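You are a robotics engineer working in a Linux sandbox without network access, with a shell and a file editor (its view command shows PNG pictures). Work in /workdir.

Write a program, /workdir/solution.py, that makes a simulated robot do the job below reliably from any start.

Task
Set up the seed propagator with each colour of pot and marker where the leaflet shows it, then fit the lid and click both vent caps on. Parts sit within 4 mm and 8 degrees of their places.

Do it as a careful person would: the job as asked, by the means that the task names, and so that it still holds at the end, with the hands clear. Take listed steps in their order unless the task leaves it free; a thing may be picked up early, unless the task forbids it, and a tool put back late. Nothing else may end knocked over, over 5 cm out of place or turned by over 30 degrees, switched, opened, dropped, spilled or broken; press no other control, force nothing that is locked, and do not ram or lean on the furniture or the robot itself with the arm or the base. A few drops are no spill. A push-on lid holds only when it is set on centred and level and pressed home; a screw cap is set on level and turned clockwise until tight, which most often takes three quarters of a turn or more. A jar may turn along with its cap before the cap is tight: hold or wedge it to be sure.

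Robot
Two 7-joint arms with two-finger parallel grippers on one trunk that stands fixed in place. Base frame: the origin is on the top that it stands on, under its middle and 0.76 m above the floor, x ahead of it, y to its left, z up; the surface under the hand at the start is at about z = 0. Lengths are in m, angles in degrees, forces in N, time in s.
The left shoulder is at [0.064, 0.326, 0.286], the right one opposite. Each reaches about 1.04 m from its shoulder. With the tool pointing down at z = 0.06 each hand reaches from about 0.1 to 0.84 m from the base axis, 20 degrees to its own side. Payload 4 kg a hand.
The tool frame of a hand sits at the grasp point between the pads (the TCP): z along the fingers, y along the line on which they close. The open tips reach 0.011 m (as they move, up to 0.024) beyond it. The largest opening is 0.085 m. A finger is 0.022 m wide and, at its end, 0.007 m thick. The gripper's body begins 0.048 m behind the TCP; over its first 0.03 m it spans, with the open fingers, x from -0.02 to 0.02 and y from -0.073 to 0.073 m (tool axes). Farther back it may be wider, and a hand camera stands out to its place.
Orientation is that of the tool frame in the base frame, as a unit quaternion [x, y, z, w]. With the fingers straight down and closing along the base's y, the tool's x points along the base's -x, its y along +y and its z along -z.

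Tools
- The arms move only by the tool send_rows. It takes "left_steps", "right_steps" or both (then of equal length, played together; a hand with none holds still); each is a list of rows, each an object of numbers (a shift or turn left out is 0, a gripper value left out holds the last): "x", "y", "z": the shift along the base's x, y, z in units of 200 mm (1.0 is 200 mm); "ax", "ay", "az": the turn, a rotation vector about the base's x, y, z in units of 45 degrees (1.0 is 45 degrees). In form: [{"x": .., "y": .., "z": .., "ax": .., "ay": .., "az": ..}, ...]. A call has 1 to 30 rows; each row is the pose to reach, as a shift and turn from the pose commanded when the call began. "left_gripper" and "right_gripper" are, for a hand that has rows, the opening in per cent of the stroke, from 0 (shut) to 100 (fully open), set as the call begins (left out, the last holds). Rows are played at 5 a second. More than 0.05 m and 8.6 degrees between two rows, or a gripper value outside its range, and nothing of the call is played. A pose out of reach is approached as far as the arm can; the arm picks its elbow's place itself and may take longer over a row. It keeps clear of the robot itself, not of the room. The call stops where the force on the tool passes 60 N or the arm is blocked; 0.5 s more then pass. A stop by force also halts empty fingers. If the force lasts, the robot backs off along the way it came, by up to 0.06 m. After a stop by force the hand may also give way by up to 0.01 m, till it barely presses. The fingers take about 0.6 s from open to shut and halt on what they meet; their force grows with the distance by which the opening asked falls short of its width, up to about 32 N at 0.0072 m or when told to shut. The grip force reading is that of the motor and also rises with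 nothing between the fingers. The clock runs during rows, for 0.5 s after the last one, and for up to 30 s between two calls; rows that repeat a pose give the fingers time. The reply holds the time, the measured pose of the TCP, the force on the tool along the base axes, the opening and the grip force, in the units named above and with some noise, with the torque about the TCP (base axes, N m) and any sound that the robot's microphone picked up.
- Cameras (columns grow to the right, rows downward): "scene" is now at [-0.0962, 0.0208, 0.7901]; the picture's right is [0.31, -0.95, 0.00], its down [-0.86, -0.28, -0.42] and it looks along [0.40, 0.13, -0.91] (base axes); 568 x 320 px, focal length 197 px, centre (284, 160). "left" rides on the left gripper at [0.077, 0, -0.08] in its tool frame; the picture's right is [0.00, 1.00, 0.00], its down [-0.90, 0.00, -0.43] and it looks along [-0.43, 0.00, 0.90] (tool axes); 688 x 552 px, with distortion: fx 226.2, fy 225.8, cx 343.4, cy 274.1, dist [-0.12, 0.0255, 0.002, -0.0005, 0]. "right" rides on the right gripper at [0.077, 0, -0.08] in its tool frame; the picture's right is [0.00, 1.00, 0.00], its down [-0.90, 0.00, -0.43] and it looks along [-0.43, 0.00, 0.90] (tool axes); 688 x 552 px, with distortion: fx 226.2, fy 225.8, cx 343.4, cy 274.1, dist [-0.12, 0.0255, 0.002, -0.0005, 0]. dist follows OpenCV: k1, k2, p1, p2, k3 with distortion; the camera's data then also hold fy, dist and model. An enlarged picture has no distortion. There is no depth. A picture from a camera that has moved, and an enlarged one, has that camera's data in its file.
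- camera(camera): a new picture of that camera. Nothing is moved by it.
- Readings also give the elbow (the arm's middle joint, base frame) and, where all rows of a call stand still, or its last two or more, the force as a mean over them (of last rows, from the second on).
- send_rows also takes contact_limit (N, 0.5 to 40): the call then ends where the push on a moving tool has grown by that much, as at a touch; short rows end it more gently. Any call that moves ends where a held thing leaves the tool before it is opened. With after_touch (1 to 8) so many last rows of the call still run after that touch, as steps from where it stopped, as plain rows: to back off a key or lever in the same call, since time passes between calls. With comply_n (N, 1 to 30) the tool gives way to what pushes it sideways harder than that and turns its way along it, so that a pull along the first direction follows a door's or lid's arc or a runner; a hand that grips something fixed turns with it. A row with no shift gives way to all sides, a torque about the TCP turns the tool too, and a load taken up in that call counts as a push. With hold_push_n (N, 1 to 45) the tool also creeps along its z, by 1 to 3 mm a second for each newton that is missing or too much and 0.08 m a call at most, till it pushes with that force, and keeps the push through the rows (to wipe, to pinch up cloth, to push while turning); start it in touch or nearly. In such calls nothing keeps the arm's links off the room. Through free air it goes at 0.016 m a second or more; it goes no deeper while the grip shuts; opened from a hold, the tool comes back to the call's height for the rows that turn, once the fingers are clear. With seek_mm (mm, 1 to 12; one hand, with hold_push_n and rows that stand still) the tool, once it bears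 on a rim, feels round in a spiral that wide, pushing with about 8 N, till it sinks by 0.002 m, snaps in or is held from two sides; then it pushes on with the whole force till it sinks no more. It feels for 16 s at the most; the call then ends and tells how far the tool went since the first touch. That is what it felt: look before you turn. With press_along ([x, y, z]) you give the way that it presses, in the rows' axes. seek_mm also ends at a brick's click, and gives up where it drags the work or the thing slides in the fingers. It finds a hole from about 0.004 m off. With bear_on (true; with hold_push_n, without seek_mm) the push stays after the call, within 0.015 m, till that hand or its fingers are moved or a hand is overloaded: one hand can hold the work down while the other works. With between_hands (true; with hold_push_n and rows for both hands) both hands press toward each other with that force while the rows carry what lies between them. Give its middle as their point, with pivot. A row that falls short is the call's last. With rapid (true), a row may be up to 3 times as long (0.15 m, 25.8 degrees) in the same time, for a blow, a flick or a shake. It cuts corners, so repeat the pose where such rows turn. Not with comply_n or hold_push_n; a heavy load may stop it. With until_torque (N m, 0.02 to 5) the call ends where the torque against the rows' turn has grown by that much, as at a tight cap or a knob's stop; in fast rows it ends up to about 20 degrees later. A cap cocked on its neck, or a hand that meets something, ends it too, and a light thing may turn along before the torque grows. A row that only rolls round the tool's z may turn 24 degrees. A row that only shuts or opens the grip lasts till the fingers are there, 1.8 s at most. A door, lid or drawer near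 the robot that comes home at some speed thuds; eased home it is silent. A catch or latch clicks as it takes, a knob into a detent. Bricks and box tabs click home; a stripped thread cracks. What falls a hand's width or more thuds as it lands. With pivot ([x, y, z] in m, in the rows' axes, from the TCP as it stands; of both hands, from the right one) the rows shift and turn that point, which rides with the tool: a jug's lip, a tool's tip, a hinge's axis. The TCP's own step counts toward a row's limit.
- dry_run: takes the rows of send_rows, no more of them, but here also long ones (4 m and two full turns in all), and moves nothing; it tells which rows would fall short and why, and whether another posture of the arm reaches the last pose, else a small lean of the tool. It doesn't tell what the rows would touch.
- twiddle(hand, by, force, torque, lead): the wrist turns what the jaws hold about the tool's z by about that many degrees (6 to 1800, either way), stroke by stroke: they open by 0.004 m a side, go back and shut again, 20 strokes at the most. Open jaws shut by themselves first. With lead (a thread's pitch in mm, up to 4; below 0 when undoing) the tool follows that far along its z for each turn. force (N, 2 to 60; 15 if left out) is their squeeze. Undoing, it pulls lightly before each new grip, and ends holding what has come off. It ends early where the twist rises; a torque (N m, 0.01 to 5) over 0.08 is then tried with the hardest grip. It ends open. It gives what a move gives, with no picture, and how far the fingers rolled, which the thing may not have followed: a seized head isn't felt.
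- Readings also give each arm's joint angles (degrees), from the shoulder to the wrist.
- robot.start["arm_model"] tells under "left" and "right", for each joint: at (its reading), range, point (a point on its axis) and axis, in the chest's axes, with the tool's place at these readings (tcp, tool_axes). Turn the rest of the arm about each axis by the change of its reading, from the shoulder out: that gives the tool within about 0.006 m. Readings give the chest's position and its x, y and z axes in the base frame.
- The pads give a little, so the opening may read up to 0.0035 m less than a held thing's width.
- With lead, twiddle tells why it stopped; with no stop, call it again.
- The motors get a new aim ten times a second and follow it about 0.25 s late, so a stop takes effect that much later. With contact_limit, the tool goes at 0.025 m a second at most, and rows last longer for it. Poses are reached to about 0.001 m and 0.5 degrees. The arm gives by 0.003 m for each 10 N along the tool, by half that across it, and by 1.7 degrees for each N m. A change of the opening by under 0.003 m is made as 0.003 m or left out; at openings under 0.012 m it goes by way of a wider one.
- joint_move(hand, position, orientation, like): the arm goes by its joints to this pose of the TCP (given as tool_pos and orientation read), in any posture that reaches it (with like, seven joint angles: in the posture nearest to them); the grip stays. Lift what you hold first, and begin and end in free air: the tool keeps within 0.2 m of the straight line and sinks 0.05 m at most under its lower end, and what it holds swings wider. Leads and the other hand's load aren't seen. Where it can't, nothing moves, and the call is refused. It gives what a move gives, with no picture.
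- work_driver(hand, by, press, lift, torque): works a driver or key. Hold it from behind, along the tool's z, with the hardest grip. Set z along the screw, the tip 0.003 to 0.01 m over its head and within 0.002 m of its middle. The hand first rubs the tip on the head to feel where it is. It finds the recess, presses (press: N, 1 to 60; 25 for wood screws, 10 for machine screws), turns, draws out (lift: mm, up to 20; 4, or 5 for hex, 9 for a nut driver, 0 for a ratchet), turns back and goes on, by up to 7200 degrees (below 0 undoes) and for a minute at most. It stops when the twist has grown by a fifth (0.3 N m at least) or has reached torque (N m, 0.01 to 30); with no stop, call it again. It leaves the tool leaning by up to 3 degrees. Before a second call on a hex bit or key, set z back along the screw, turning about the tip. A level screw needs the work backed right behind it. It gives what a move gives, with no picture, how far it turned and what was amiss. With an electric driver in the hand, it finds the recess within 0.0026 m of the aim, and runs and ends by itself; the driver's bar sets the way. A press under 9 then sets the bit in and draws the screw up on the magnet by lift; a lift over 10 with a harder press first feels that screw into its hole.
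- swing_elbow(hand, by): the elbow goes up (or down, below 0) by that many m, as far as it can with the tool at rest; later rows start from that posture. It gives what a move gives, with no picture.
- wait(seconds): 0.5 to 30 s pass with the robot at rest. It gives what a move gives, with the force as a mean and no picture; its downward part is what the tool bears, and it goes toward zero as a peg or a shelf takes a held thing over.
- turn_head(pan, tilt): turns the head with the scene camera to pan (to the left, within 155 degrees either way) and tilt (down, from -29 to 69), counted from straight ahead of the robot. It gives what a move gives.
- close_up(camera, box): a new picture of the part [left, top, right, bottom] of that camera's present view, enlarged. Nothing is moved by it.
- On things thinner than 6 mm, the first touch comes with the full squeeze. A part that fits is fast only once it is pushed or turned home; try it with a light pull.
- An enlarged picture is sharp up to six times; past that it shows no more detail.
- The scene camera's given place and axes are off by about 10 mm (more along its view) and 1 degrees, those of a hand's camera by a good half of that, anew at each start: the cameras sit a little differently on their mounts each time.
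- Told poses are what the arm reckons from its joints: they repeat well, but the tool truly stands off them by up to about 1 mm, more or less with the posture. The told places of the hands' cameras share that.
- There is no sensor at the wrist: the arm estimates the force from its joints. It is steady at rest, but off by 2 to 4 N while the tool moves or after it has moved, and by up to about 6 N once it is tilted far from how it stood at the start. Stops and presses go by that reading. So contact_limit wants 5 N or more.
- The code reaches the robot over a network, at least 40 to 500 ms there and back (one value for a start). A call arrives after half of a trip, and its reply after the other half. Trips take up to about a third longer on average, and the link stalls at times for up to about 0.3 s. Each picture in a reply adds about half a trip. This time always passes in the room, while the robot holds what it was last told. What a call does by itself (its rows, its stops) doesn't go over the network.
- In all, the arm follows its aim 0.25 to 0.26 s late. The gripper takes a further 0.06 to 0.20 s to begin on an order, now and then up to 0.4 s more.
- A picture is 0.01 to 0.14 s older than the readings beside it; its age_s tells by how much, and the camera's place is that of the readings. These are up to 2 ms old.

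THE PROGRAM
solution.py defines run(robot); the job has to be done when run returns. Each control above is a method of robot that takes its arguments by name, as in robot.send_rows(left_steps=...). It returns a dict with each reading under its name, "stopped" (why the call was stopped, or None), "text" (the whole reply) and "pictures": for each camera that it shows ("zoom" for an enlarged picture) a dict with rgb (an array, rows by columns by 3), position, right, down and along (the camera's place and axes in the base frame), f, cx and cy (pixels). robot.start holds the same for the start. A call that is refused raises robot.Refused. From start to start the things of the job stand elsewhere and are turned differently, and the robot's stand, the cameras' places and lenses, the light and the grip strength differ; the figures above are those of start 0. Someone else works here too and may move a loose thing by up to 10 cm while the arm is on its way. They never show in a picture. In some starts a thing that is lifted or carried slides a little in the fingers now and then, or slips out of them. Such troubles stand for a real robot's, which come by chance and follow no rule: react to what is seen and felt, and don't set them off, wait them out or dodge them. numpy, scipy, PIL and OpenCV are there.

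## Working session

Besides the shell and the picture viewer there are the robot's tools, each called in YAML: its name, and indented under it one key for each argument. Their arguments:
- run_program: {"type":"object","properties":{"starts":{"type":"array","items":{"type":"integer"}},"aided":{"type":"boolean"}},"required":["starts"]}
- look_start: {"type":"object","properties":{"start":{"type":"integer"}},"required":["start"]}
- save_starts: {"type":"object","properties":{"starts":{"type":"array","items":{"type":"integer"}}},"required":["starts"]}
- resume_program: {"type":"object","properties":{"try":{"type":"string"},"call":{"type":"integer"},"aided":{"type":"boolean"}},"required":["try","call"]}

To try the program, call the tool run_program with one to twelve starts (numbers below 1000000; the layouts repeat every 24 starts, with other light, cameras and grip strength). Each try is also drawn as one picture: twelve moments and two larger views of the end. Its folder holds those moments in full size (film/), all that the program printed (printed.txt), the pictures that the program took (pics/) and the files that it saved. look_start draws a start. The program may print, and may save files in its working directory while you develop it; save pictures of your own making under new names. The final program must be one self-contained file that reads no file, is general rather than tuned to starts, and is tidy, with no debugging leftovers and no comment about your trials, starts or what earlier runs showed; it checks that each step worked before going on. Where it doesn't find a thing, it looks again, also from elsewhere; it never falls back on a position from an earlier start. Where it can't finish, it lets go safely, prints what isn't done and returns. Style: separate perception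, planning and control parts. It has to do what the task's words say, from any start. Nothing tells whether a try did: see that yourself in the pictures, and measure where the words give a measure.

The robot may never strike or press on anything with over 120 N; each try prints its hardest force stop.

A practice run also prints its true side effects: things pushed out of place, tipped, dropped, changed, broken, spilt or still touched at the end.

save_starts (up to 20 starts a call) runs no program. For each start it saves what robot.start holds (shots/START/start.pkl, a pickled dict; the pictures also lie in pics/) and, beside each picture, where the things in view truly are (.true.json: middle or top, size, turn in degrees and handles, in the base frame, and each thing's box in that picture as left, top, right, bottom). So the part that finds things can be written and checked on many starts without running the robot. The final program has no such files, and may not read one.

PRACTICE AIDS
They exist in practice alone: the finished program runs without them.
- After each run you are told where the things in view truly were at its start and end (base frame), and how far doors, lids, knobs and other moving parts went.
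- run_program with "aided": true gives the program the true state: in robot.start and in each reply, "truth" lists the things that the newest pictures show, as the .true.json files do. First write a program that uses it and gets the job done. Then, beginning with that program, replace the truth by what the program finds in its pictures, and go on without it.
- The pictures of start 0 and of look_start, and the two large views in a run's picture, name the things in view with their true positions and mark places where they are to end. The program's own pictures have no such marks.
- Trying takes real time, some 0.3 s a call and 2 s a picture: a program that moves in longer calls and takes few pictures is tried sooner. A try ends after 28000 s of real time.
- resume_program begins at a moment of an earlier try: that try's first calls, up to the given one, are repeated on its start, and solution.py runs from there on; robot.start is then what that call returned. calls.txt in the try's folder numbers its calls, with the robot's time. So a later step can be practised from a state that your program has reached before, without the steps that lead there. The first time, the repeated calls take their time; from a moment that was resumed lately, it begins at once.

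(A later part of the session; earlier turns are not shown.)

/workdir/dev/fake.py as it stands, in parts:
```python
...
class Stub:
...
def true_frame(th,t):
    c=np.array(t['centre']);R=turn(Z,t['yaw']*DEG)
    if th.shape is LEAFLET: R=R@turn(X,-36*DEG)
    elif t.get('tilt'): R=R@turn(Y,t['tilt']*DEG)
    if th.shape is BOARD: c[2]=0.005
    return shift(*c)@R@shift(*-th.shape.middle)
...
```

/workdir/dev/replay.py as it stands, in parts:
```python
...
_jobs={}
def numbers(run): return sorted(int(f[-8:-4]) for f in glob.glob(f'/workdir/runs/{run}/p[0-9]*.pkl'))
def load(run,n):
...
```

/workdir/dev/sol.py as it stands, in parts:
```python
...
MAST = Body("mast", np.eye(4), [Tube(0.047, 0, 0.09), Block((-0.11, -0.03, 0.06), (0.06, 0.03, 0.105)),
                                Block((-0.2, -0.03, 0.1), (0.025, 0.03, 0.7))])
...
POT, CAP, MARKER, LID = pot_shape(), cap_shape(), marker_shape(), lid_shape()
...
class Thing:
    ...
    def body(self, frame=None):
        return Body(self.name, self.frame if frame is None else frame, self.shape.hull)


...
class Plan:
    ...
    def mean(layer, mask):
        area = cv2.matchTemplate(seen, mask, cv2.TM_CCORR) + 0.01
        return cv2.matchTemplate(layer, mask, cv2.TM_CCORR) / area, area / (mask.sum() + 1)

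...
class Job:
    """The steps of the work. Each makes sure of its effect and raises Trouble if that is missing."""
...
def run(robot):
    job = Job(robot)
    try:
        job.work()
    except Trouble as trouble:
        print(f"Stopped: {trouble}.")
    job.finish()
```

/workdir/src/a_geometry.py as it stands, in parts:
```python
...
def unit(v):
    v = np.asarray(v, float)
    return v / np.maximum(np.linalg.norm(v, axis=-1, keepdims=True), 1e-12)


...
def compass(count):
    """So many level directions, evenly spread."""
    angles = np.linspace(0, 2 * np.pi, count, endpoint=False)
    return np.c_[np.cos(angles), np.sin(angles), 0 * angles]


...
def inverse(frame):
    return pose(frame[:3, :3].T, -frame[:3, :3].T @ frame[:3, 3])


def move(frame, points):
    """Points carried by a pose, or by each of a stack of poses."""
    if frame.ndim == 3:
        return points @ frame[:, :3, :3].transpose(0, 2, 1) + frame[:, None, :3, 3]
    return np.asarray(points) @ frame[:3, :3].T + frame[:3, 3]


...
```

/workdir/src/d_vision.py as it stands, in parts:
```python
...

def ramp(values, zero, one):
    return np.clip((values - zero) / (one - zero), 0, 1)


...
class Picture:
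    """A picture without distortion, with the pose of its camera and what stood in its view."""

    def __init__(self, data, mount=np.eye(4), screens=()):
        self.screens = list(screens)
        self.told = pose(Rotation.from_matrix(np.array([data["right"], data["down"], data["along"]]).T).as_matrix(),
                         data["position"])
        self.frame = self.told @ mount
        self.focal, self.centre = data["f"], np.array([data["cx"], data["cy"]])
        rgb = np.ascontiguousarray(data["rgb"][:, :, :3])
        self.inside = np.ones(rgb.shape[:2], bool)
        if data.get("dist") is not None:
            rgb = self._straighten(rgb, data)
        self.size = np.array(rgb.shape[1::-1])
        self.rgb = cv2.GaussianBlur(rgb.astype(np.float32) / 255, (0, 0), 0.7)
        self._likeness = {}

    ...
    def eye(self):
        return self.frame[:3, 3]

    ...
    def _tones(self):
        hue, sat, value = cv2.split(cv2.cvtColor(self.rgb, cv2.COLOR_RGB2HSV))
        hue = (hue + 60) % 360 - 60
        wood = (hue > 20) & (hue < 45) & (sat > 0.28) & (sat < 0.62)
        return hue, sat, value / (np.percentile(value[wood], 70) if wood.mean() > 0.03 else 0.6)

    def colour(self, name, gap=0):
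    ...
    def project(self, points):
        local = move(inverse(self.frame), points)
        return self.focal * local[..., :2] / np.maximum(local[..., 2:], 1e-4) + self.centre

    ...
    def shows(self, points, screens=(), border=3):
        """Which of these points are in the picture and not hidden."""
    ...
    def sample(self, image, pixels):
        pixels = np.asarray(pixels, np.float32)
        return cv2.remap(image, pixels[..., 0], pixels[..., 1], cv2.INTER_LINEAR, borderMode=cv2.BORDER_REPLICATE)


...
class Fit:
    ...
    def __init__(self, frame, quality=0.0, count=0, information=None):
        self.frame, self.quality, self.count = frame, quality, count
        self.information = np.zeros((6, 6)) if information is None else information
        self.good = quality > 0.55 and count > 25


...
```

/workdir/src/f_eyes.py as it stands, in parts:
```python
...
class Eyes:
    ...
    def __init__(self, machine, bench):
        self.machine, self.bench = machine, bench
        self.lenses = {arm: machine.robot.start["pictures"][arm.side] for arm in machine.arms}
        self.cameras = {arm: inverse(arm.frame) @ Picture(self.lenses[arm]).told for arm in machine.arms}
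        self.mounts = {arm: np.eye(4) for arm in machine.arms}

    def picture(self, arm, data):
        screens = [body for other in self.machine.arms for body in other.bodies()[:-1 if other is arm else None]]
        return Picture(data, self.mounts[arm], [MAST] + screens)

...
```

```bash
cd /workdir; cat src/h_control.py src/i_job.py
```

```text
# ======================================================================================
# Control
# ======================================================================================

class Machine:
    """The robot's controls; each reply updates what is known of both arms, and the sounds heard so far."""

    def __init__(self, robot):
        self.robot, self.heard = robot, []
        chest = pose(np.transpose(robot.start["chest axes"]), robot.start["chest position"])
        self.arms = [Arm(self, side, Chain(robot.start["arm_model"][side], chest)) for side in ("left", "right")]
        for arm in self.arms:
            arm.note(robot.start)

    def call(self, control, **arguments):
        try:
            reply = getattr(self.robot, control)(**arguments)
        except self.robot.Refused as refusal:
            raise Trouble(f"{control} was refused: {refusal}") from refusal
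        self.heard.append(str(reply.get("heard")))
        for arm in self.arms:
            arm.note(reply)
        for arm in self.arms:
            arm.mind_load()
        return reply


class Arm:
    """One arm: its readings (frame is the tool's pose), the thing that it holds, and its plain moves."""

    def __init__(self, machine, side, chain):
        self.machine, self.side, self.chain = machine, side, chain
        self.frame = self.joints = self.opening = self.load = self.load_width = None

    def note(self, reply):
        if f"{self.side}_tool_pos" in reply:
            self.frame = pose(Rotation.from_quat(reply[f"{self.side}_orientation"]).as_matrix(), reply[f"{self.side}_tool_pos"])
            self.joints = np.radians(reply[f"{self.side}_joint angles"])
            self.opening = np.clip(reply[f"{self.side}_grip_width"], 0, WIDEST)

    def mind_load(self):
        if self.load is not None and self.opening < 0.88 * self.load_width - MM:
            thing, self.load = self.load, None
            thing.ride_on(None)
            thing.lost = True
            raise Trouble(f"the {thing.name} is not between the fingers")

    def bodies(self, joints=None):
        """The column, the links and the hand, now or in a given posture; the camera's case comes last."""
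        tools, points, _ = self.chain.forward((self.joints if joints is None else joints)[None])
        tool = self.frame if joints is None else tools[0]
        corners = [self.chain.shoulder * (1, 1, 0), *points[0, [1, 3, 5]], move(tool, -0.22 * Z)]
        links = [rod(f"{self.side} arm", a, b, 0.052) for a, b in zip(corners, corners[1:])]
        return links + [Body(f"{self.side} hand", tool, solids)
                        for solids in (pads(self.opening) + knuckles(self.opening) + HOUSING, [CAMERA_CASE])]

    def _send(self, twists, **options):
        scale = np.repeat([0.2, 45 * DEG], 3)
        rows = [dict(zip(("x", "y", "z", "ax", "ay", "az"), (twist / scale).tolist())) for twist in twists]
        return self.machine.call("send_rows", **{f"{self.side}_steps": rows}, **options)

    def slide(self, target, step=0.025, **options):
        """Goes straight to a pose, so far with each row. Returns why it stopped short, or None."""
        twist = np.r_[target[:3, 3] - self.frame[:3, 3], to_twist(target @ inverse(self.frame))[3:]]
        count = int(np.clip(max(np.linalg.norm(twist[:3]) / step, np.linalg.norm(twist[3:]) / (5 * DEG)) + 1, 1, 29))
        return self._send([twist * min(row / count, 1) for row in range(1, count + 2)], **options)["stopped"]

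    def grip(self, opening):
        self._send([np.zeros(6)] * 2, **{f"{self.side}_gripper": float(np.clip(100 * opening / WIDEST, 0, 100))})

    def seize(self, thing, hold):
        """Shuts the fingers on a thing and makes sure that they stand as wide as it is."""
        self.grip(hold.width - 12 * MM)
        if self.opening > hold.width + 3 * MM:
            raise Trouble(f"the fingers do not close on the {thing.name}")
        self.load, self.load_width = thing, hold.width
        thing.ride_on(self)
        self.mind_load()

    def release(self):
        thing, self.load = self.load, None
        thing.ride_on(None)
        self.grip(self.load_width + 2 * PUT_GAP)

    def push(self, force, rows=8, **options):
        """Presses straight down with so many newtons."""
        self._send([np.zeros(6)] * rows, hold_push_n=force, press_along=[0, 0, -1], **options)

    def follow(self, route):
        """Goes through these postures, by legs short enough for the arm to take them as they were planned."""
        for posture in route:
            legs = int(np.max(np.abs(posture - self.joints) / (np.array([60, 40, 60, 40, 60, 60, 100]) * DEG))) + 1
            if np.abs(posture - self.joints).max() < 0.2 * DEG:
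                continue
            for joints in np.linspace(self.joints, posture, legs + 1)[1:]:
                tool = self.chain.forward(joints[None])[0][0]
                reply = self.machine.call("joint_move", hand=self.side, position=tool[:3, 3].tolist(),
                                          orientation=Rotation.from_matrix(tool[:3, :3]).as_quat().tolist(),
                                          like=np.degrees(joints).tolist())
                if reply["stopped"]:
                    raise Trouble(f"the {self.side} arm stopped on its way: {reply['stopped']}")


# ======================================================================================
# The job
# ======================================================================================

ATTEMPTS = 8            # for each step, before it is given up
TOUCH = 8               # N, the push at which a hand on its way in has met something
SEATING = 10            # N, enough to seat a loose fit
GRIP_HOLDS = 22         # N, the hardest push under which a part stays put between the fingers
IN_PLACE = (3 * MM, 6 * DEG)


class Job:
    """The steps of the work. Each makes sure of its effect and raises Trouble if that is missing."""

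    def __init__(self, robot):
        self.machine, self.bench = Machine(robot), Bench()
        self.arms = self.machine.arms
        self.planner, self.eyes = Planner(self.bench, self.arms), Eyes(self.machine, self.bench)
        self.seats = {}

    # ----- Getting about

    def park(self, arm):
        home = self.planner.home(arm)
        if np.abs(home - arm.joints).max() > 2 * DEG:
            arm.follow(self.planner.route(arm, home))

    def go(self, arm, posture):
        for other in self.arms:
            if other is not arm and other.load is None:
                self.park(other)
        arm.follow(self.planner.route(arm, posture))

    def look_at(self, points, distance, wishes, without=(), arms=None):
        """Brings an empty hand's camera to where it sees the points, and returns its arm."""
        arms = arms or [arm for arm in self.arms if arm.load is None]
        arm, posture = self.planner.view(arms, points, distance, wishes, without)
        self.go(arm, posture)
        return arm

    def insist(self, step, *arguments):
        """Repeats a step, each time from how things then stand, until it reports that it is done."""
        for _ in range(ATTEMPTS):
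            try:
                if step(*arguments):
                    return
            except Trouble as trouble:
                print(f"Trying again: {trouble}.")
        raise Trouble("a step failed again and again")

    # ----- Finding things

    def scan(self, point, way, things):
        """Looks for those of the things that are lost from one lookout. Returns the arm and its picture."""
        arm = self.look_at([point], 0.36, way, things)
        picture = self.eyes.wide(arm)
        for thing in self.bench.things:
            if thing in things and thing.lost:
                self.eyes.spot(thing, arm, picture)
        return arm, picture

    def hunt(self, things):
        """Looks from one place after another until none of the things is lost."""
        lost = [thing for thing in things if thing.lost]
        for arm in self.arms:
            if lost and arm.load is not None:
                self.park(arm)
        for point, way in self.planner.lookouts([thing.middle for thing in lost if thing.frame is not None]):
            if not any(thing.lost for thing in lost):
                return
            with contextlib.suppress(Trouble):
                self.scan(point, way, lost)
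        raise Trouble("not found: " + ", ".join(thing.name for thing in lost if thing.lost))

    def calibrate(self, arm):
        base, pictures = self.bench.base, []
        self.hunt([base])
        for way in compass(4):
            self.look_at(base.corners[:8], 0.3, unit(0.6 * way - Z), [base], [arm])
            pictures.append(self.eyes.close(arm, base.corners))
        base.lost = not self.eyes.calibrate(arm, pictures)
        return not base.lost

    def survey(self):
        """Finds the bench's ends and all that stands on it."""
        bench = self.bench
        for point, way in itertools.islice(self.planner.lookouts(), 3):
            arm, picture = self.scan(point, way, bench.things)
            if point[1] * arm.chain.shoulder[1] > 0:
                bench.ends[arm.side] = bench_end(picture, bench.bodies(), int(np.sign(point[1])))
        self.hunt([bench.leaflet, *bench.parts])
        bench.holders = [Body("holder", marker.frame, [HOLDER]) for marker in bench.markers.values()]
        bench.unsafe_below = 0.075
        return True

    def read_leaflet(self):
        leaflet = self.bench.leaflet
        self.hunt([leaflet])
        for aside in (0, 0.5, -0.5):
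            way = unit(leaflet.frame[:3, :3] @ (aside, 1, 0))
            pots, markers = self.eyes.read_leaflet(self.look_at(move(leaflet.frame, PANELS), 0.3, way, [leaflet]))
            if pots and markers:
                self.seats = self.bench.seats(pots, markers)
                return True
        leaflet.lost = True
        raise Trouble("the leaflet cannot be read")

    # ----- Moving one part

    def take(self, thing, seat):
        """Picks a thing up such that it can be put on the seat."""
        planned = thing.frame
        grasp = self.planner.grasp(thing, planned, seat.frame)
        arm, opening = grasp.arm, grasp.hold.width + 2 * TAKE_GAP
        self.go(arm, grasp.posture)
        arm.grip(opening)
        if not (self.eyes.check(thing, arm) and within(thing.shape, thing.frame, planned, 5 * MM, 6 * DEG)):
            raise Trouble(f"the {thing.name} is not where it was")
        tool, planned = thing.frame @ inverse(planned) @ grasp.tool, thing.frame
        arm.slide(backed(tool, BACK_OFF))
        try:
            if arm.slide(tool, contact_limit=TOUCH):
                thing.lost = True
                raise Trouble(f"the fingers met something on the way to the {thing.name}")
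            if not (self.eyes.check(thing, arm, 4 * MM) and within(thing.shape, thing.frame, planned, 4 * MM, 6 * DEG)):
                raise Trouble(f"the {thing.name} has moved")
            arm.seize(thing, grasp.hold)
        except Trouble:
            arm.grip(opening)
            arm.slide(backed(arm.frame, BACK_OFF))
            raise
        arm.slide(raised(arm.frame, rise_to_carry(thing.shape, thing.frame)))

    def observe(self, arm, anchor, thing, wishes):
        """A picture of a thing by the other hand, in agreement with what this arm knows of the anchor."""
        observer = self.look_at(move(thing.frame, thing.shape.surface), 0.2 + thing.shape.reach, wishes, [thing])
        picture = self.eyes.anchored(observer, anchor, thing)
        self.park(observer)
        return picture

    def gauge(self, arm, host):
        """Measures the held thing and its host. Returns the thing's pose in the hand as the hand's own camera has it.

        That camera sees a marker only edge on and the base only through the lid, so the other hand looks at those.
        """
        thing = arm.load
        own = self.eyes.close(arm, thing.corners)
        thing.local = glimpse = self.eyes.held(arm, [own], thing.local)
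        if host is None:
            return glimpse
        if thing.shape is LID:
            self.eyes.locate(host, [self.observe(arm, thing, host, unit(compass(8)[1::2] - 0.6 * Z))])
        else:
            self.eyes.check(host, arm)
        if host.lost:
            raise Trouble(f"the {host.name} is not where it was")
        if thing.shape is MARKER:
            faces = np.array([way for way in compass(16) if abs(way @ thing.frame[:3, 1]) > 0.65])
            thing.local = self.eyes.held(arm, [self.observe(arm, host, thing, unit(faces - 0.6 * Z))], thing.local)
        return glimpse

    def line_up(self, arm, seat):
        """Brings the held thing to just above its seat, and returns that seat as the thing is turned for it."""
        thing = arm.load
        for _ in range(4):
            plan = self.planner.delivery(arm, seat)
            if plan is None:
                raise Trouble(f"the {thing.name} cannot be put there as it is held")
            turned, planned = plan[0], plan[0].frame @ inverse(thing.local)
            self.go(arm, plan[1])
            glimpse = self.gauge(arm, seat.host)
            tool = turned.frame @ inverse(thing.local)
            change = to_twist(inverse(planned) @ tool)
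            if np.linalg.norm(change[:3]) > 6 * MM or np.linalg.norm(change[3:]) > 5 * DEG:
                continue
            arm.slide(raised(tool, arm.frame[2, 3] - tool[2, 3]))
            stopped = arm.slide(raised(tool, seat.entry + 5 * MM), contact_limit=TOUCH)
            again = self.eyes.held(arm, [self.eyes.close(arm, thing.corners)], glimpse)
            if not stopped and within(thing.shape, again, glimpse, 1.5 * MM, 1.5 * DEG):
                arm.slide(raised(tool, seat.entry + 4 * MM))
                return turned
            thing.local = again
            arm.slide(raised(arm.frame, rise_to_carry(thing.shape, thing.frame)))
        raise Trouble(f"the {thing.name} does not stay lined up with its place")

    def lower(self, arm, seat):
        """Sets the held thing down into its seat, feeling for the way in if it does not sink by itself."""
        thing = arm.load
        arm.slide(raised(seat.frame, -2 * MM) @ inverse(thing.local), step=3 * MM, contact_limit=TOUCH)
        arm.push(SEATING)
        if thing.frame[2, 3] - seat.frame[2, 3] > 0.75 * seat.entry > 0:
            arm.push(SEATING, seek_mm=4)
        if thing.shape in (CAP, LID) and seat.host is not None and thing.frame[2, 3] - seat.frame[2, 3] < 0.75 * seat.entry:
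            arm.push(GRIP_HOLDS)
        if thing.frame[2, 3] - seat.frame[2, 3] > max(0.4 * seat.entry, 4 * MM) and thing.shape is not CAP:
            arm.slide(raised(arm.frame, rise_to_carry(thing.shape, thing.frame)))
            raise Trouble(f"the {thing.name} does not go down into its place")

    def press_home(self, arm, cap, clicked):
        """Presses on a cap that sits on its neck with the shut fingers, harder each time, until it clicks."""
        arm.grip(0)
        tool, posture = self.planner.poke(arm, cap)
        self.go(arm, posture)
        arm.slide(raised(tool, -2 * MM), contact_limit=TOUCH)
        for force in (28, 36, 45):
            if not clicked():
                arm.push(force, rows=12)
        arm.slide(backed(arm.frame, BACK_OFF))

    def put(self, arm, seat):
        """Puts the held thing on a seat, lets go and looks whether it sits there."""
        thing = arm.load
        seat = self.line_up(arm, seat)
        self.machine.heard.clear()
        self.lower(arm, seat)
        arm.release()
        arm.slide(backed(arm.frame, BACK_OFF))
        thing.frame = raised(seat.frame, max(thing.frame[2, 3] - seat.frame[2, 3], 0) * (thing.shape is CAP))
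        if not self.eyes.check(thing, arm, 5 * MM):
            raise Trouble(f"the {thing.name} is not where it was put")
        if seat.host is None:
            return

        def clicked():
            return any("snap" in sound or "click" in sound for sound in self.machine.heard)

        if thing.shape is CAP and not clicked() and within(CAP, thing.frame, seat.frame, 9 * MM, 10 * DEG):
            self.press_home(arm, thing, clicked)
            thing.frame = seat.frame
            self.eyes.check(thing, arm, 5 * MM)
        if thing.lost or not within(thing.shape, thing.frame, seat.frame, *IN_PLACE) or (thing.shape is CAP and not clicked()):
            raise Trouble(f"the {thing.name} does not sit right")
        thing.ride_on(seat.host)

    def bring(self, thing, seat):
        if thing.carrier not in self.arms:
            self.take(thing, seat)
        self.put(thing.carrier, seat)

    def install(self, thing):
        """Takes a part to its seat or, where no one hold serves for that, to a place from which one does."""
        seat = self.seats[thing]
        self.hunt([seat.host, thing])
        if thing.carrier is not seat.host:
            self.bring(thing, seat if self.planner.can_bring(thing, seat) else self.planner.stopover(thing, seat.frame))
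        return thing.carrier is seat.host

    def keep_in_reach(self, cap):
        """Moves a cap that the fitted lid would keep the hands from."""
        lid = self.bench.lid
        fitted = self.seats[lid].frame
        goal, later = fitted @ self.seats[cap].local, [lid.body(fitted)]
        self.hunt([cap])
        if cap.carrier is None and self.planner.grasp(cap, cap.frame, goal, later):
            return True
        self.bring(cap, self.planner.stopover(cap, goal, later))
        return False

    # ----- The whole

    def inspect(self, things):
        """Looks at fitted parts from two sides, and counts those that do not sit right as loose again."""
        base, pictures = self.bench.base, []
        points = np.concatenate([thing.corners for thing in things])
        for way in unit(np.array([(1, 0.4, -1), (-1, -0.4, -1.4)])):
            pictures.append(self.eyes.close(self.look_at(points[::8], 0.27, way, self.bench.things), np.r_[points, base.corners]))
        if self.bench.lid not in things:
            self.eyes.locate(base, pictures)
        for thing in things:
            if not (self.eyes.locate(thing, pictures, 5 * MM) and within(thing.shape, thing.frame, self.seats[thing].frame, *IN_PLACE)):
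                print(f"The {thing.name} does not sit right.")
                thing.ride_on(None)
        return all(thing.carrier is not None for thing in things)

    def complete(self, things):
        """Fits these parts in their order and has a look at the result."""
        for _ in range(3):
            for thing in things:
                self.insist(self.install, thing)
            if self.inspect(things):
                return
        raise Trouble("the fitted parts do not pass the check")

    def work(self):
        bench = self.bench
        for arm in self.arms:
            self.insist(self.calibrate, arm)
        self.insist(self.survey)
        self.insist(self.read_leaflet)
        self.complete([thing for thing in self.seats if thing.shape in (POT, MARKER)])
        for cap in bench.caps:
            self.insist(self.keep_in_reach, cap)
        self.complete([bench.lid, *bench.caps])

    def set_down(self, arm):
        """Puts what a hand still holds on the first free place that it can reach."""
        if arm.load is not None:
            places = itertools.islice(self.planner.free_places(arm.load), 25)
            for place in filter(lambda place: self.planner.delivery(arm, place), places):
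                self.put(arm, place)
                break
        return arm.load is None

    def finish(self):
        """Empties the hands, takes them away and tells what is left to do."""
        for arm in self.arms:
            with contextlib.suppress(Trouble):
                self.insist(self.set_down, arm)
            with contextlib.suppress(Trouble):
                self.park(arm)
        left = [thing.name for thing in self.bench.parts if thing not in self.seats or thing.carrier is not self.seats[thing].host]
        print("Not done: " + ", ".join(left) + "." if left else "Done: pots, markers, lid and both vent caps are fitted.")


def run(robot):
    job = Job(robot)
    try:
        job.work()
    except Trouble as trouble:
        print(f"Stopped: {trouble}.")
    job.finish()
```

```bash
cd /workdir; cat dev/trace.py dev/replay.py dev/t_wide.py dev/x2.py dev/build.py dev/viz.py dev/sheet.py; ls runs
```

```text
# ---- dev tracing
import pickle as _pk, time as _t, copy as _copy
np.set_printoptions(precision=1, suppress=True, linewidth=200)
def tw(T): return to_twist(T) / np.repeat([MM, DEG], 3)
TRUTH = {}; _S = dict(clock=0, calls=0, t0=_t.time(), job=None, n=0)
MK = dict(kale='blue', pea='red', lettuce='yellow', leek='white')
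def say(*a): print(f"[{_S['calls']} {_S['clock']:.0f}s {_t.time() - _S['t0']:.0f}r]", *a)
def _eat(reply):
    tr = reply.get('truth')
    if tr:
        tr = tr['things'] if isinstance(tr, dict) else tr
        caps = [t for t in tr if t['name'] == 'vent cap']
        for t in tr:
            n = t['name']
            n = n.split()[0] + ' pot' if n.endswith('seed pot') else MK[n.split()[0]] + ' marker' if 'marker' in n else {'propagator base': 'base', 'propagator lid': 'lid', 'seed pot board': 'board 1', 'lid board': 'board 2'}.get(n, n)
            if n != 'vent cap':
                job = _S['job']
                if n in TRUTH and job and np.linalg.norm(np.subtract(t['centre'], TRUTH[n]['centre'])) > .004 and not any(a.load and a.load.name == n for a in job.arms):
                    say('  TRUTH moved', n, TRUTH[n]['centre'], '->', t['centre'], t.get('tilt'))
                TRUTH[n] = t
        if caps: TRUTH['caps'] = caps if len(caps) > 1 else caps + sorted(TRUTH.get('caps', []), key=lambda t: -np.linalg.norm(np.subtract(t['centre'], caps[0]['centre'])))[:1]
def truth_of(th, frame=None):
    mid = move(th.frame if frame is None else frame, th.shape.middle)
    c = TRUTH.get('caps', []) if th.shape is CAP else [TRUTH[k] for k in ('board 1', 'board 2') if k in TRUTH] if th.shape is BOARD else [TRUTH[th.name]] if th.name in TRUTH else []
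    return min(c, key=lambda t: np.linalg.norm(mid - t['centre']), default=None)
def err(th, frame=None):
    frame = th.frame if frame is None else frame
    if frame is None: return ''
    t = truth_of(th, frame)
    mid = move(frame, th.shape.middle)
    if not t: return f"at {mid / MM} tilt {tilt_of(frame) / DEG:.1f} yaw {yaw_of(frame) / DEG:.1f}"
    return f"err {(mid - t['centre']) / MM} tilt {tilt_of(frame) / DEG:.1f}/{t.get('tilt')}" + ('' if th.shape.round else f" yaw {yaw_of(frame) / DEG:.1f}/{t.get('yaw')}")
def _wrap(cls, name):
    def deco(f):
        orig = getattr(cls, name)
        setattr(cls, name, lambda self, *a, **k: f(orig, self, *a, **k))
    return deco
@_wrap(Job, '__init__')
def _(o, s, robot): o(s, robot); _S['job'] = s; _eat(robot.start)
@_wrap(Machine, '__init__')
def _(o, s, robot):
    class R:
        start, Refused = robot.start, robot.Refused
        def __getattr__(r, name):
            def f(**k):
                reply = getattr(robot, name)(**k); _S['calls'] += 1; _S['clock'] = reply.get('clock', _S['clock']); _S['reply'] = reply; _eat(reply)
                if reply.get('stopped') and 'as much as was asked' not in reply['stopped']: say('  STOP', name, reply['stopped'][:160])
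                if reply.get('heard'): say('  HEARD', reply['heard'])
                return reply
            return f
    o(s, R())
@_wrap(Eyes, 'picture')
def _(o, s, arm, data):
    p = o(s, arm, data); p.number = _S['calls']
    d = {k: v for k, v in data.items() if k != 'rgb'}; d['png'] = cv2.imencode('.png', np.ascontiguousarray(data['rgb'][:, :, :3]))[1]
    _pk.dump(dict(data=d, side=arm.side, mount=s.mounts[arm], arms={a.side: (a.frame, a.joints, a.opening, a.load and a.load.name) for a in s.machine.arms},
                  things={t.name: (t.frame, t.lost) for t in s.bench.things}, holders=[h.frame for h in s.bench.holders], ends=dict(s.bench.ends), truth=dict(TRUTH)), open(f"p{_S['calls']:04d}.pkl", 'wb'))
    return p
_last = {}
@_wrap(Eyes, 'fit')
def _(o, s, thing, *a, **k):
    f = o(s, thing, *a, **k); _last['best'] = max(_last.get('best', 0), f.quality); _last['f'] = f; _last['n'] = _last.get('n', 0) + 1
    return f
@_wrap(Eyes, 'locate')
def _(o, s, thing, *a, **k):
    r = o(s, thing, *a, **k); say('  locate', thing.name, r, f"q{_last['f'].quality:.2f} n{_last['f'].count}", err(thing, _last['f'].frame)); return r
@_wrap(Eyes, 'spot')
def _(o, s, thing, *a):
    c = _S['calls']; o(s, thing, *a)
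    if not thing.lost or c != _S['calls']: say('  spot', thing.name, 'MISS' if thing.lost else err(thing), 'zooms', _S['calls'] - c)
@_wrap(Eyes, 'held')
def _(o, s, arm, pics, local):
    _last.clear()
    try: r = o(s, arm, pics, local)
    except Trouble: say('  held FAILED', _last.get('best'), err(arm.load)); raise
    say('  held', f"q{_last['best']:.2f} n{_last['f'].count} fits {_last['n']}", 'change', tw(inverse(local) @ r), err(arm.load, arm.frame @ r)); return r
@_wrap(Eyes, 'calibrate')
def _(o, s, arm, pics): r = o(s, arm, pics); say('calibrate', arm.side, r, tw(s.mounts[arm]), err(s.bench.base)); return r
@_wrap(Eyes, 'read_leaflet')
def _(o, s, arm): r = o(s, arm); say('leaflet', r, 'ends', s.bench.ends); return r
@_wrap(Job, 'scan')
def _(o, s, point, way, things): say('scan', point / MM, way, [t.name for t in things if t.lost][:4]); return o(s, point, way, things)
@_wrap(Job, 'take')
def _(o, s, thing, seat): say('take', thing.name, 'to', seat.host and seat.host.name, seat.frame[:3, 3] / MM); return o(s, thing, seat)
@_wrap(Arm, 'seize')
def _(o, s, thing, hold):
    try: return o(s, thing, hold)
    finally: say('  seize', s.side, f"lean {hold.lean / DEG:.0f} tool tilt {180 - tilt_of(s.frame) / DEG:.0f} open {s.opening / MM:.1f} N {_S['reply'][s.side + '_finger_force']}")
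@_wrap(Job, 'lower')
def _(o, s, arm, seat): _S['seat'] = seat; say('  near', tw(inverse(seat.frame) @ arm.load.frame)); return o(s, arm, seat)
@_wrap(Arm, 'push')
def _(o, s, force, **k):
    o(s, force, **k); say('  push', force, k or '', tw(inverse(_S['seat'].frame) @ s.load.frame) if s.load else s.frame[:3, 3] / MM, _S['reply'][s.side + '_ft_force'])
@_wrap(Job, 'put')
def _(o, s, arm, seat):
    t = arm.load; o(s, arm, seat); m = misfit(t.shape, t.frame, seat.frame); say('PLACED', t.name, f"{m[0] / MM:.1f} mm {m[1] / DEG:.1f} deg")
@_wrap(Job, 'inspect')
def _(o, s, things):
    r = o(s, things); say('INSPECT', r, [(round(m[0] / MM, 1), round(m[1] / DEG, 1)) for m in (np.array(misfit(t.shape, t.frame, s.seats[t].frame)).tolist() for t in things)]); return r
"""rebuild the job state and picture of a traced run"""
import pickle,glob,cv2,numpy as np,os
from sol import *
import fake
np.set_printoptions(precision=1,suppress=True,linewidth=200)
def tw(T): return to_twist(T)/np.repeat([MM,DEG],3)
_jobs={}
def numbers(run): return sorted(int(f[-8:-4]) for f in glob.glob(f'/workdir/runs/{run}/p[0-9]*.pkl'))
def load(run,n):
    d=pickle.load(open(f'/workdir/runs/{run}/p{n:04d}.pkl','rb'))
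    k=int(run.split('start')[1])%24
    if k not in _jobs: _jobs[k]=Job(fake.Stub(k))
    j=_jobs[k];b=j.bench;by={t.name:t for t in b.things}
    for t in b.things: t.carrier=None;t.local,t.lost=d['things'][t.name]
    for a in j.arms:
        a.frame,a.joints,a.opening,ld=d['arms'][a.side];a.load=by.get(ld)
        if a.load: a.load.ride_on(a);a.load_width=a.opening
    arm=[a for a in j.arms if a.side==d['side']][0];j.eyes.mounts[arm]=d['mount'];b.ends=d['ends']
    b.holders=[Body('holder',f,[HOLDER]) for f in d['holders']]
    data=dict(d['data']);data['rgb']=cv2.imdecode(data.pop('png'),1)
    j.by,j.truth,j.wide=by,d['truth'],data.get('dist') is not None
    return j,arm,j.eyes.picture(arm,data)
def true_frames(j,th):
    ts=j.truth.get('caps',[]) if th.shape is CAP else [j.truth[th.name]] if th.name in j.truth else []
    out=[]
    for t in ts:
        c=np.array(t['centre'])
        if th.shape is LEAFLET: out.append(shift(*c)@turn(Z,t['yaw']*DEG)@shift(0,-.026,0)@turn(X,-27*DEG)@shift(*-th.shape.middle))
        else: out.append(fake.true_frame(th,t))
    return out
def bgr(pic): return cv2.rotate((pic.rgb[:,:,::-1]*255).astype(np.uint8),cv2.ROTATE_180)
def grey(m): return cv2.rotate(cv2.cvtColor((np.clip(m,0,1)*255).astype(np.uint8),cv2.COLOR_GRAY2BGR),cv2.ROTATE_180)
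import sys;sys.path.insert(0,'/workdir/dev')
from replay import *
import time,collections
from multiprocessing import Pool
only=sys.argv[2:] 
def work(run):
    out=[];ns=numbers(run);seen=[]
    fin=pickle.load(open(f'/workdir/runs/{run}/p{ns[-1]:04d}.pkl','rb'))['things']
    for n in ns:
        j,a,p=load(run,n)
        if not j.wide or n<25 or any(np.linalg.norm(p.eye-e)<.02 for e in seen): continue
        seen.append(p.eye);b=j.bench
        for th in b.things:
            if only and not any(o in th.name for o in only): continue
            for t in b.things: t.local,t.lost=fin[t.name]
            th.lost=True
            Ts=true_frames(j,th) if th.shape is not BOARD else true_frames(j,th)
            if not Ts: continue
            if th.shape is BOARD:
                for t in b.boards: t.lost=True
            T=min(Ts,key=lambda T:np.linalg.norm(move(T,th.shape.middle)-th.middle)) if th.frame is not None else Ts[0]
            mid=move(T,th.shape.middle)
            known=[o for o in b.things if not o.lost]
            vis=p.shows(move(T,th.shape.surface)+.002*Z,[o.body() for o in known if o.shape is not BOARD]).mean()
            d=np.linalg.norm(mid-p.eye)
            if vis<(.3 if th.shape.reach>.1 else .7) or d>.6: continue
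            t0=time.time();gs=list(j.eyes.candidates(th,p));dt=time.time()-t0
            es=[np.linalg.norm(move(g[0],th.shape.middle)-mid) for g in gs]
            k=[i for i,e in enumerate(es) if e<.02]
            q=j.eyes.resting(th,[p],gs[k[0]][0],2*MM,6*MM) if k else None
            out.append((th.name.split()[-1] if 'cap' not in th.name and 'board' not in th.name else th.name[:5],bool(k),len(gs)-bool(k),dt,f"{run} {n} {th.name} vis {vis:.2f} d {d:.2f} n{len(gs)} rank {k[:1]} err {es[k[0]]/MM if k else -1:.1f} q {q.quality if q else 0:.2f} tilt {tilt_of(q.frame)/DEG if q else 0:.0f}/{tilt_of(T)/DEG:.0f}"))
    return out
if __name__=='__main__':
    runs=[r.split('/')[-1] for r in sorted(glob.glob(f'/workdir/runs/{sys.argv[1]}*'))]
    res=sum(Pool(2).map(work,runs),[])
    st=collections.defaultdict(list)
    for r in res:
        st[r[0]].append(r[1:4])
        if not r[1] or 'rank [0]' not in r[4]: print(r[4])
    for k,v in st.items(): print(k,len(v),'found %.2f false %.2f time %.2f'%tuple(np.mean(v,axis=0)))


def run(robot):
    job = Job(robot)
    try:
        for arm in job.arms: job.insist(job.calibrate, arm)
        job.insist(job.survey); job.insist(job.read_leaflet)
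    except Trouble as t: say('STOP', t)
    say('lost', [t.name for t in job.bench.things if t.lost])
import glob,sys
parts=[open(f).read() for f in sorted(glob.glob('/workdir/src/*.py'))]
code=''.join(parts)
open('/workdir/dev/sol.py','w').write(code)
if len(sys.argv)>1:
    extra=''.join('\n'+open(f).read() for f in sys.argv[1:] if f!='final')
    open('/workdir/solution.py','w').write(code+extra)
import cv2,numpy as np
import sol
def overlay(pic,items,scale=1,screens=()):
    im=(pic.rgb[:,:,::-1]*255).astype(np.uint8).copy()
    im=cv2.resize(im,None,fx=scale,fy=scale,interpolation=cv2.INTER_CUBIC)
    for shape,frame in items:
        P,_,_,o=sol.contour(shape,frame,pic,screens)
        for (u,v),k in zip(pic.project(sol.move(frame,P)),o):
            cv2.circle(im,(int(((u+.5)*scale-.5)*16),int(((v+.5)*scale-.5)*16)),12,(255,0,255) if k else (255,255,0),-1,cv2.LINE_AA,4)
    return cv2.rotate(im,cv2.ROTATE_180)
import sys,cv2,numpy as np,glob
def sheet(files,out='/tmp/a.png',cols=3,w=600,rot=True):
    ims=[]
    for f in files:
        im=cv2.imread(f) if isinstance(f,str) else f
        if rot and isinstance(f,str) and 'scene' not in f and 'film' not in f: im=cv2.rotate(im,cv2.ROTATE_180)
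        h=int(w*0.8)
        s=min(w/im.shape[1],h/im.shape[0])
        im=cv2.resize(im,None,fx=s,fy=s,interpolation=cv2.INTER_AREA if s<1 else cv2.INTER_CUBIC)
        c=np.zeros((h,w,3),np.uint8);c[:im.shape[0],:im.shape[1]]=im[:h,:w]
        if isinstance(f,str): cv2.putText(c,f.split('/')[-1],(3,14),0,0.5,(255,0,255),1)
        ims.append(c)
    while len(ims)%cols: ims.append(ims[0]*0)
    cv2.imwrite(out,np.vstack([np.hstack(ims[i:i+cols]) for i in range(0,len(ims),cols)]))
if __name__=='__main__':
    sheet(sys.argv[3:],cols=int(sys.argv[1]),w=int(sys.argv[2]))
002_start1
004_start0
005_start0
006_start0
006_start1
006_start2
006_start24
007_start0
008_start0
009_start0
010_start25
010_start29
010_start37
010_start46
```

```bash
cd /workdir; cat dev/fake.py; cat /tmp/t6.py; ls /tmp/*.py; ls shots/0 shots/0/pics
```

```text
"""offline helpers: a start's robot stub and truth -> bench"""
import pickle,json,numpy as np
from sol import *
class Stub:
    class Refused(Exception): pass
    def __init__(s,n): s.start=pickle.load(open(f'/workdir/shots/{n}/start.pkl','rb'))
def truths(n):
    th={}
    for c in ['scene','left','right']:
        for t in json.load(open(f'/workdir/shots/{n}/pics/000_{c}.true.json'))['things']: th[(t['name'],tuple(t['centre']))]=t
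    return list(th.values())
MK=dict(kale='blue',pea='red',lettuce='yellow',leek='white')
def thing_of(bench,t,used=()):
    n=t['name']
    if n.endswith('seed pot'): return bench.pots[n.split()[0]]
    if 'marker' in n: return bench.markers[MK[n.split()[0]]]
    if n=='vent cap': return [c for c in bench.caps if c not in used][0]
    if n=='propagator base': return bench.base
    if n=='propagator lid': return bench.lid
    if n=='leaflet': return bench.leaflet
    if n=='seed pot board': return bench.boards[0]
    if n=='lid board': return bench.boards[1]
def true_frame(th,t):
    c=np.array(t['centre']);R=turn(Z,t['yaw']*DEG)
    if th.shape is LEAFLET: R=R@turn(X,-36*DEG)
    elif t.get('tilt'): R=R@turn(Y,t['tilt']*DEG)
    if th.shape is BOARD: c[2]=0.005
    return shift(*c)@R@shift(*-th.shape.middle)
def seed(bench,ts):
    used=[]
    for t in ts:
        th=thing_of(bench,t,used)
        if th is not None: used.append(th);th.frame=true_frame(th,t)
import sys;sys.path.insert(0,'/workdir/dev')
from replay import *
from viz import overlay
from sheet import sheet
ims=[]
for run,n,name in [a.split(',') for a in sys.argv[1:]]:
    fin=pickle.load(open(f'/workdir/runs/{run}/p{numbers(run)[-1]:04d}.pkl','rb'))['things']
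    j,a,p=load(run,int(n));th=j.by[name];b=j.bench
    for t in b.things: t.local,t.lost=fin[t.name]
    th.lost=True
    if th.shape is BOARD:
        for t in b.boards: t.lost=True
    known=[o for o in b.things if not o.lost]
    pl=search(th.shape,th.colour,p,[o.body() for o in known],[o.body() for o in known if o.colour==th.colour or o is b.leaflet])
    fs=[j.eyes.resting(th,[p],x[0],max(th.shape.reach/8,8*MM),6*MM) for x in pl]
    print(run,n,name,[(move(f.frame,th.shape.middle)/MM,round(f.quality,2),f.count) for f in fs],j.truth.get(name,{}).get('centre'))
    ims+= [overlay(p,[(th.shape,x[0]) for x in pl[:2]]),grey(p.colour(th.colour))]
sheet(ims,'/tmp/a.png',4,500)
/tmp/col.py
/tmp/k.py
/tmp/mast.py
/tmp/ov.py
/tmp/ov2.py
/tmp/r.py
/tmp/t1.py
/tmp/t2.py
/tmp/t3.py
/tmp/t4.py
/tmp/t5.py
/tmp/t6.py
/tmp/t7.py
/tmp/t_leaf.py
/tmp/tri.py
shots/0:
pics
start.pkl

shots/0/pics:
000_left.json
000_left.png
000_left.true.json
000_right.json
000_right.png
000_right.true.json
000_scene.json
000_scene.png
000_scene.true.json
```

```bash
cd /workdir; python3 - <<'E'
import re
p='src/d_vision.py';s=open(p).read()
s=s.replace('''    def __init__(self, data, mount=np.eye(4), screens=()):''','''    def __init__(self, data, mount=np.eye(4), screens=(), gains=1.0):''')
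s=s.replace('''cv2.GaussianBlur(rgb.astype(np.float32) / 255, (0, 0), 0.7)''','''cv2.GaussianBlur(np.float32(rgb / 255 * gains), (0, 0), 0.7)''')
s=s.replace('''        wood = (hue > 20) & (hue < 45) & (sat > 0.28) & (sat < 0.62)
        return hue, sat, value / (np.percentile(value[wood], 70) if wood.mean() > 0.03 else 0.6)
''','''        return hue, sat, value / WOOD[0]

    def white_balance(self):
        """Gains for the camera's colours that make the bench's wood look as it does in white light."""
        spots = np.array([(x, y, 0) for x in np.arange(0.1, 0.64, 0.004) for y in np.arange(-0.55, 0.48, 0.004)])
        rgb = self.sample(self.rgb, self.project(spots[self.shows(spots)][None, :30000]))
        hue, sat, value = cv2.split(cv2.cvtColor(rgb, cv2.COLOR_RGB2HSV))
        wood = (hue > 22) & (hue < 46) & (sat > 0.28) & (sat < 0.66)
        return WOOD / np.median(rgb[wood & (value >= np.median(value[wood]))], axis=0) if wood.sum() > 100 else 1.0
''')
s=s.replace('''def ramp(values, zero, one):''','''WOOD = np.array([0.7, 0.553, 0.371])


def ramp(values, zero, one):''')
open(p,'w').write(s)
p='src/f_eyes.py';s=open(p).read()
s=s.replace('''        self.mounts = {arm: np.eye(4) for arm in machine.arms}
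''','''        self.gains = {arm: Picture(self.lenses[arm]).white_balance() for arm in machine.arms}
        self.mounts = {arm: np.eye(4) for arm in machine.arms}
''')
s=s.replace("[MAST] + screens)","[MAST] + screens, self.gains[arm])")
open(p,'w').write(s)
p='dev/replay.py';s=open(p).read()
s=s.replace("""    k=int(run.split('start')[1])%24
    if k not in _jobs: _jobs[k]=Job(fake.Stub(k))
    j=_jobs[k];""","""    k=int(run.split('start')[1])%24
    if run not in _jobs:
        j=_jobs[run]=Job(fake.Stub(k))
        for a in j.arms:
            import json
            dd=json.load(open(f'/workdir/runs/{run}/pics/000_{a.side}.json'));dd['rgb']=cv2.imread(f'/workdir/runs/{run}/pics/000_{a.side}.png')[:,:,::-1]
            j.eyes.gains[a]=Picture(dd).white_balance()
    j=_jobs[run];""")
s=s.replace("(pic.rgb[:,:,::-1]*255).astype","(np.clip(pic.rgb[:,:,::-1],0,1)*255).astype")
open(p,'w').write(s)
p='dev/viz.py';s=open(p).read()
s=s.replace("(pic.rgb[:,:,::-1]*255).astype","(np.clip(pic.rgb[:,:,::-1],0,1)*255).astype")
open(p,'w').write(s)
E
python3 dev/build.py; ls runs/010_start25 runs/010_start25/pics | head -30; cat runs/010_start25/pics/000_left.json | head -c 600
```

```text
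runs/010_start25:
calls.txt
film
film.png
p0004.pkl
p0005.pkl
p0007.pkl
p0009.pkl
p0014.pkl
p0017.pkl
p0021.pkl
p0024.pkl
p0026.pkl
p0028.pkl
p0030.pkl
p0031.pkl
p0032.pkl
p0033.pkl
p0034.pkl
p0035.pkl
p0036.pkl
p0037.pkl
p0038.pkl
p0039.pkl
p0040.pkl
p0041.pkl
p0042.pkl
p0043.pkl
p0048.pkl
p0049.pkl
{"position": [0.3547, 0.1587, 0.404], "right": [-0.0017, 1.0, 0.002], "down": [0.9027, 0.0007, 0.4302], "along": [0.4302, 0.0025, -0.9027], "f": 226.2, "cx": 343.4, "cy": 274.1, "fy": 225.8, "dist": [-0.12, 0.0255, 0.002, -0.0005, 0], "model": "radial", "age_s": 0.097}
```

```bash
cd /workdir; cat > dev/t_col.py <<'E'
import sys;sys.path.insert(0,'/workdir/dev')
from replay import *
import collections
st=collections.defaultdict(list)
np.set_printoptions(precision=2)
for run in [r.split('/')[-1] for r in sorted(glob.glob(f'/workdir/runs/{sys.argv[1]}*'))]:
    ns=numbers(run);fin=pickle.load(open(f'/workdir/runs/{run}/p{ns[-1]:04d}.pkl','rb'))['things']
    for n in ns:
        j,a,p=load(run,n)
        if n==ns[0]: print(run,[j.eyes.gains[x] for x in j.arms])
        if n<25: continue
        b=j.bench
        for t in b.things: t.local,t.lost=fin[t.name]
        for t in b.boards:
            if t.name in j.truth: t.frame=fake.true_frame(t,j.truth[t.name])
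        H=np.dstack(p._tones).astype(np.float32)
        def add(key,P,scr):
            P=P[p.shows(P,scr)]
            if len(P)>12 and np.linalg.norm(P.mean(0)-p.eye)<.5: st[key].append((run[-2:]+a.side[0],p.sample(H,p.project(P[None]))[0]))
        allb=[t.body() for t in b.things if t.frame is not None]
        g=np.array([(x,y,.0015) for x in np.arange(.05,.64,.01) for y in np.arange(-.5,.5,.01)])
        add('wood',g,allb)
        for t in b.boards:
            if t.frame is not None: add(t.name,move(t.frame,np.array([(x,y,.0125) for x in np.arange(-.12,.12,.01) for y in np.arange(-.14,.14,.01)])),allb)
        for t in b.parts:
            if t.frame is None: continue
            others=[o.body() for o in b.things if o is not t and o.frame is not None]
            e=move(inverse(t.frame),p.eye)
            if t.shape is POT:
                c=compass(60);c=c[c@unit(e)>.25]
                if len(c): add(t.name+' wall',move(t.frame,np.concatenate([c*(.0228+.0034*z/.042)+z*Z for z in (.01,.02,.03)])),others)
                add(t.name+' rim',move(t.frame,compass(60)*.0262+.054*Z),others)
                if e[2]>.15: add('soil',move(t.frame,compass(30)*.012+.048*Z),others)
            if t.shape is MARKER and abs(unit(e)[1])>.3:
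                add(t.name,move(t.frame,np.array([(0,np.sign(e[1])*.0015,z) for z in np.arange(.02,.058,.002)])),others)
            if t.shape is CAP: add('cap',move(t.frame,compass(30)*.008+.0162*Z),others)
for k in sorted(st):
    v=np.concatenate([x[1] for x in st[k]])
    print(f'{k:18s}',len(st[k]),*[np.percentile(v[:,i],[5,25,50,75,95]) for i in range(3)])
    if k in('wood','board 1','board 2','white pot wall'):
        for c in sorted({x[0] for x in st[k]}):
            v=np.concatenate([x[1] for x in st[k] if x[0]==c]);print('      ',c,*[np.percentile(v[:,i],[10,50,90]) for i in range(3)])
E
python3 dev/t_col.py 010
```

```text
010_start25 [array([1.19, 1.24, 1.32]), array([1.11, 1.18, 1.29])]
010_start29 [array([1.32, 1.28, 1.34]), array([1.  , 0.98, 1.12])]
010_start37 [array([1.35, 1.39, 1.45]), array([1.23, 1.27, 1.31])]
010_start46 [array([1.12, 1.04, 1.  ]), array([1.22, 1.22, 1.28])]
blue marker        23 [ 17.49  28.29  32.3   87.15 219.27] [0.12 0.17 0.35 0.48 0.53] [0.38 0.47 0.56 0.7  1.01]
blue pot rim       40 [162.51 214.38 215.81 217.66 223.91] [0.18 0.4  0.54 0.61 0.67] [0.45 0.62 0.79 0.95 1.19]
blue pot wall      32 [  3.4  214.51 216.58 218.89 231.83] [0.11 0.36 0.51 0.58 0.62] [0.28 0.36 0.45 0.56 0.76]
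board 1            114 [26.44 27.83 28.61 29.33 30.64] [0.38 0.45 0.48 0.5  0.55] [0.48 0.66 0.77 0.87 0.99]
       25l [26.71 28.39 29.95] [0.39 0.48 0.55] [0.6  0.82 0.94]
       25r [28.13 29.03 29.99] [0.4  0.47 0.51] [0.6  0.77 0.89]
       29l [27.23 29.08 31.04] [0.37 0.48 0.52] [0.58 0.75 0.92]
       29r [26.97 28.37 29.7 ] [0.45 0.48 0.52] [0.47 0.68 0.86]
       37l [25.93 27.95 29.51] [0.35 0.44 0.5 ] [0.61 0.82 0.97]
       37r [27.61 28.95 30.18] [0.43 0.47 0.5 ] [0.62 0.85 1.03]
       46l [27.54 28.9  30.23] [0.38 0.48 0.53] [0.51 0.71 0.9 ]
       46r [26.76 28.02 29.3 ] [0.45 0.48 0.52] [0.49 0.74 0.94]
board 2            39 [26.6  27.55 28.24 28.96 30.11] [0.32 0.41 0.44 0.46 0.49] [0.6  0.71 0.79 0.88 1.  ]
       25r [28.84 29.45 30.04] [0.44 0.48 0.5 ] [0.53 0.63 0.71]
       29l [29.11 30.08 30.99] [0.45 0.47 0.5 ] [0.8  0.89 0.99]
       29r [26.4  27.82 29.07] [0.31 0.41 0.47] [0.69 0.83 0.99]
       37r [27.81 28.98 30.22] [0.41 0.44 0.47] [0.61 0.72 0.86]
       46r [27.03 27.96 28.81] [0.4  0.45 0.48] [0.68 0.83 0.95]
cap                95 [22.09 23.87 24.69 25.32 26.74] [0.57 0.7  0.76 0.8  0.83] [1.06 1.21 1.3  1.43 1.62]
red marker         58 [ 3.02  4.43  5.35  7.11 26.42] [0.53 0.73 0.77 0.78 0.8 ] [0.55 0.64 0.71 0.77 0.93]
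red pot rim        63 [ 0.99  1.62  2.56  5.05 10.08] [0.58 0.62 0.68 0.7  0.71] [0.69 0.84 0.95 1.1  1.24]
red pot wall       49 [ 3.96  6.13  7.78 10.7  15.79] [0.64 0.73 0.78 0.8  0.83] [0.4  0.49 0.56 0.65 0.83]
soil               129 [11.71 19.   23.24 27.86 37.93] [0.11 0.15 0.17 0.21 0.27] [0.26 0.31 0.36 0.4  0.45]
white marker       53 [20.98 26.54 30.93 36.63 46.39] [0.05 0.07 0.11 0.14 0.52] [0.65 0.95 1.05 1.16 1.33]
white pot rim      18 [ 28.    35.85  42.53  82.72 160.85] [0.01 0.02 0.07 0.15 0.23] [0.8  1.02 1.24 1.43 1.52]
white pot wall     22 [27.96 30.21 32.01 35.22 61.28] [0.02 0.2  0.27 0.35 0.41] [0.5  0.62 0.74 0.89 1.27]
       25l [26.85 29.73 31.98] [0.34 0.39 0.43] [0.45 0.58 0.86]
       25r [29.31 30.52 32.7 ] [0.25 0.33 0.39] [0.57 0.66 0.93]
       29l [29.28 32.52 36.16] [0.2  0.29 0.37] [0.55 0.68 0.94]
       37l [ 30.75  38.54 114.92] [0.01 0.06 0.19] [0.86 1.09 1.42]
       46l [31.83 34.88 38.59] [0.19 0.22 0.29] [0.62 0.8  0.89]
wood               102 [30.59 32.09 33.03 34.04 40.4 ] [0.18 0.45 0.48 0.51 0.55] [0.63 0.86 0.99 1.09 1.3 ]
       25l [30.59 32.44 34.13] [0.43 0.51 0.54] [0.82 0.98 1.16]
       25r [32.   33.56 35.21] [0.41 0.49 0.52] [0.75 0.95 1.09]
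       29l [32.13 34.11 35.61] [0.41 0.5  0.53] [0.73 1.01 1.19]
       29r [31.18 33.09 41.73] [0.09 0.47 0.59] [0.68 0.97 1.2 ]
       37l [31.1  32.61 34.27] [0.4  0.48 0.5 ] [0.81 1.03 1.26]
       37r [32.06 33.67 37.1 ] [0.22 0.47 0.5 ] [0.8  1.04 1.28]
       46l [30.83 32.46 33.88] [0.46 0.53 0.56] [0.66 0.85 1.25]
       46r [30.93 32.47 34.22] [0.39 0.48 0.51] [0.7  1.   1.24]
yellow marker      79 [41.67 43.13 44.16 45.19 47.88] [0.74 0.84 0.86 0.87 0.91] [0.76 0.86 0.94 1.03 1.22]
yellow pot rim     33 [40.69 44.46 46.39 47.89 49.04] [0.63 0.68 0.73 0.8  0.84] [0.73 0.95 1.12 1.23 1.38]
yellow pot wall    31 [36.33 40.68 43.03 44.43 46.5 ] [0.69 0.79 0.85 0.9  0.92] [0.52 0.63 0.75 0.89 1.37]
```

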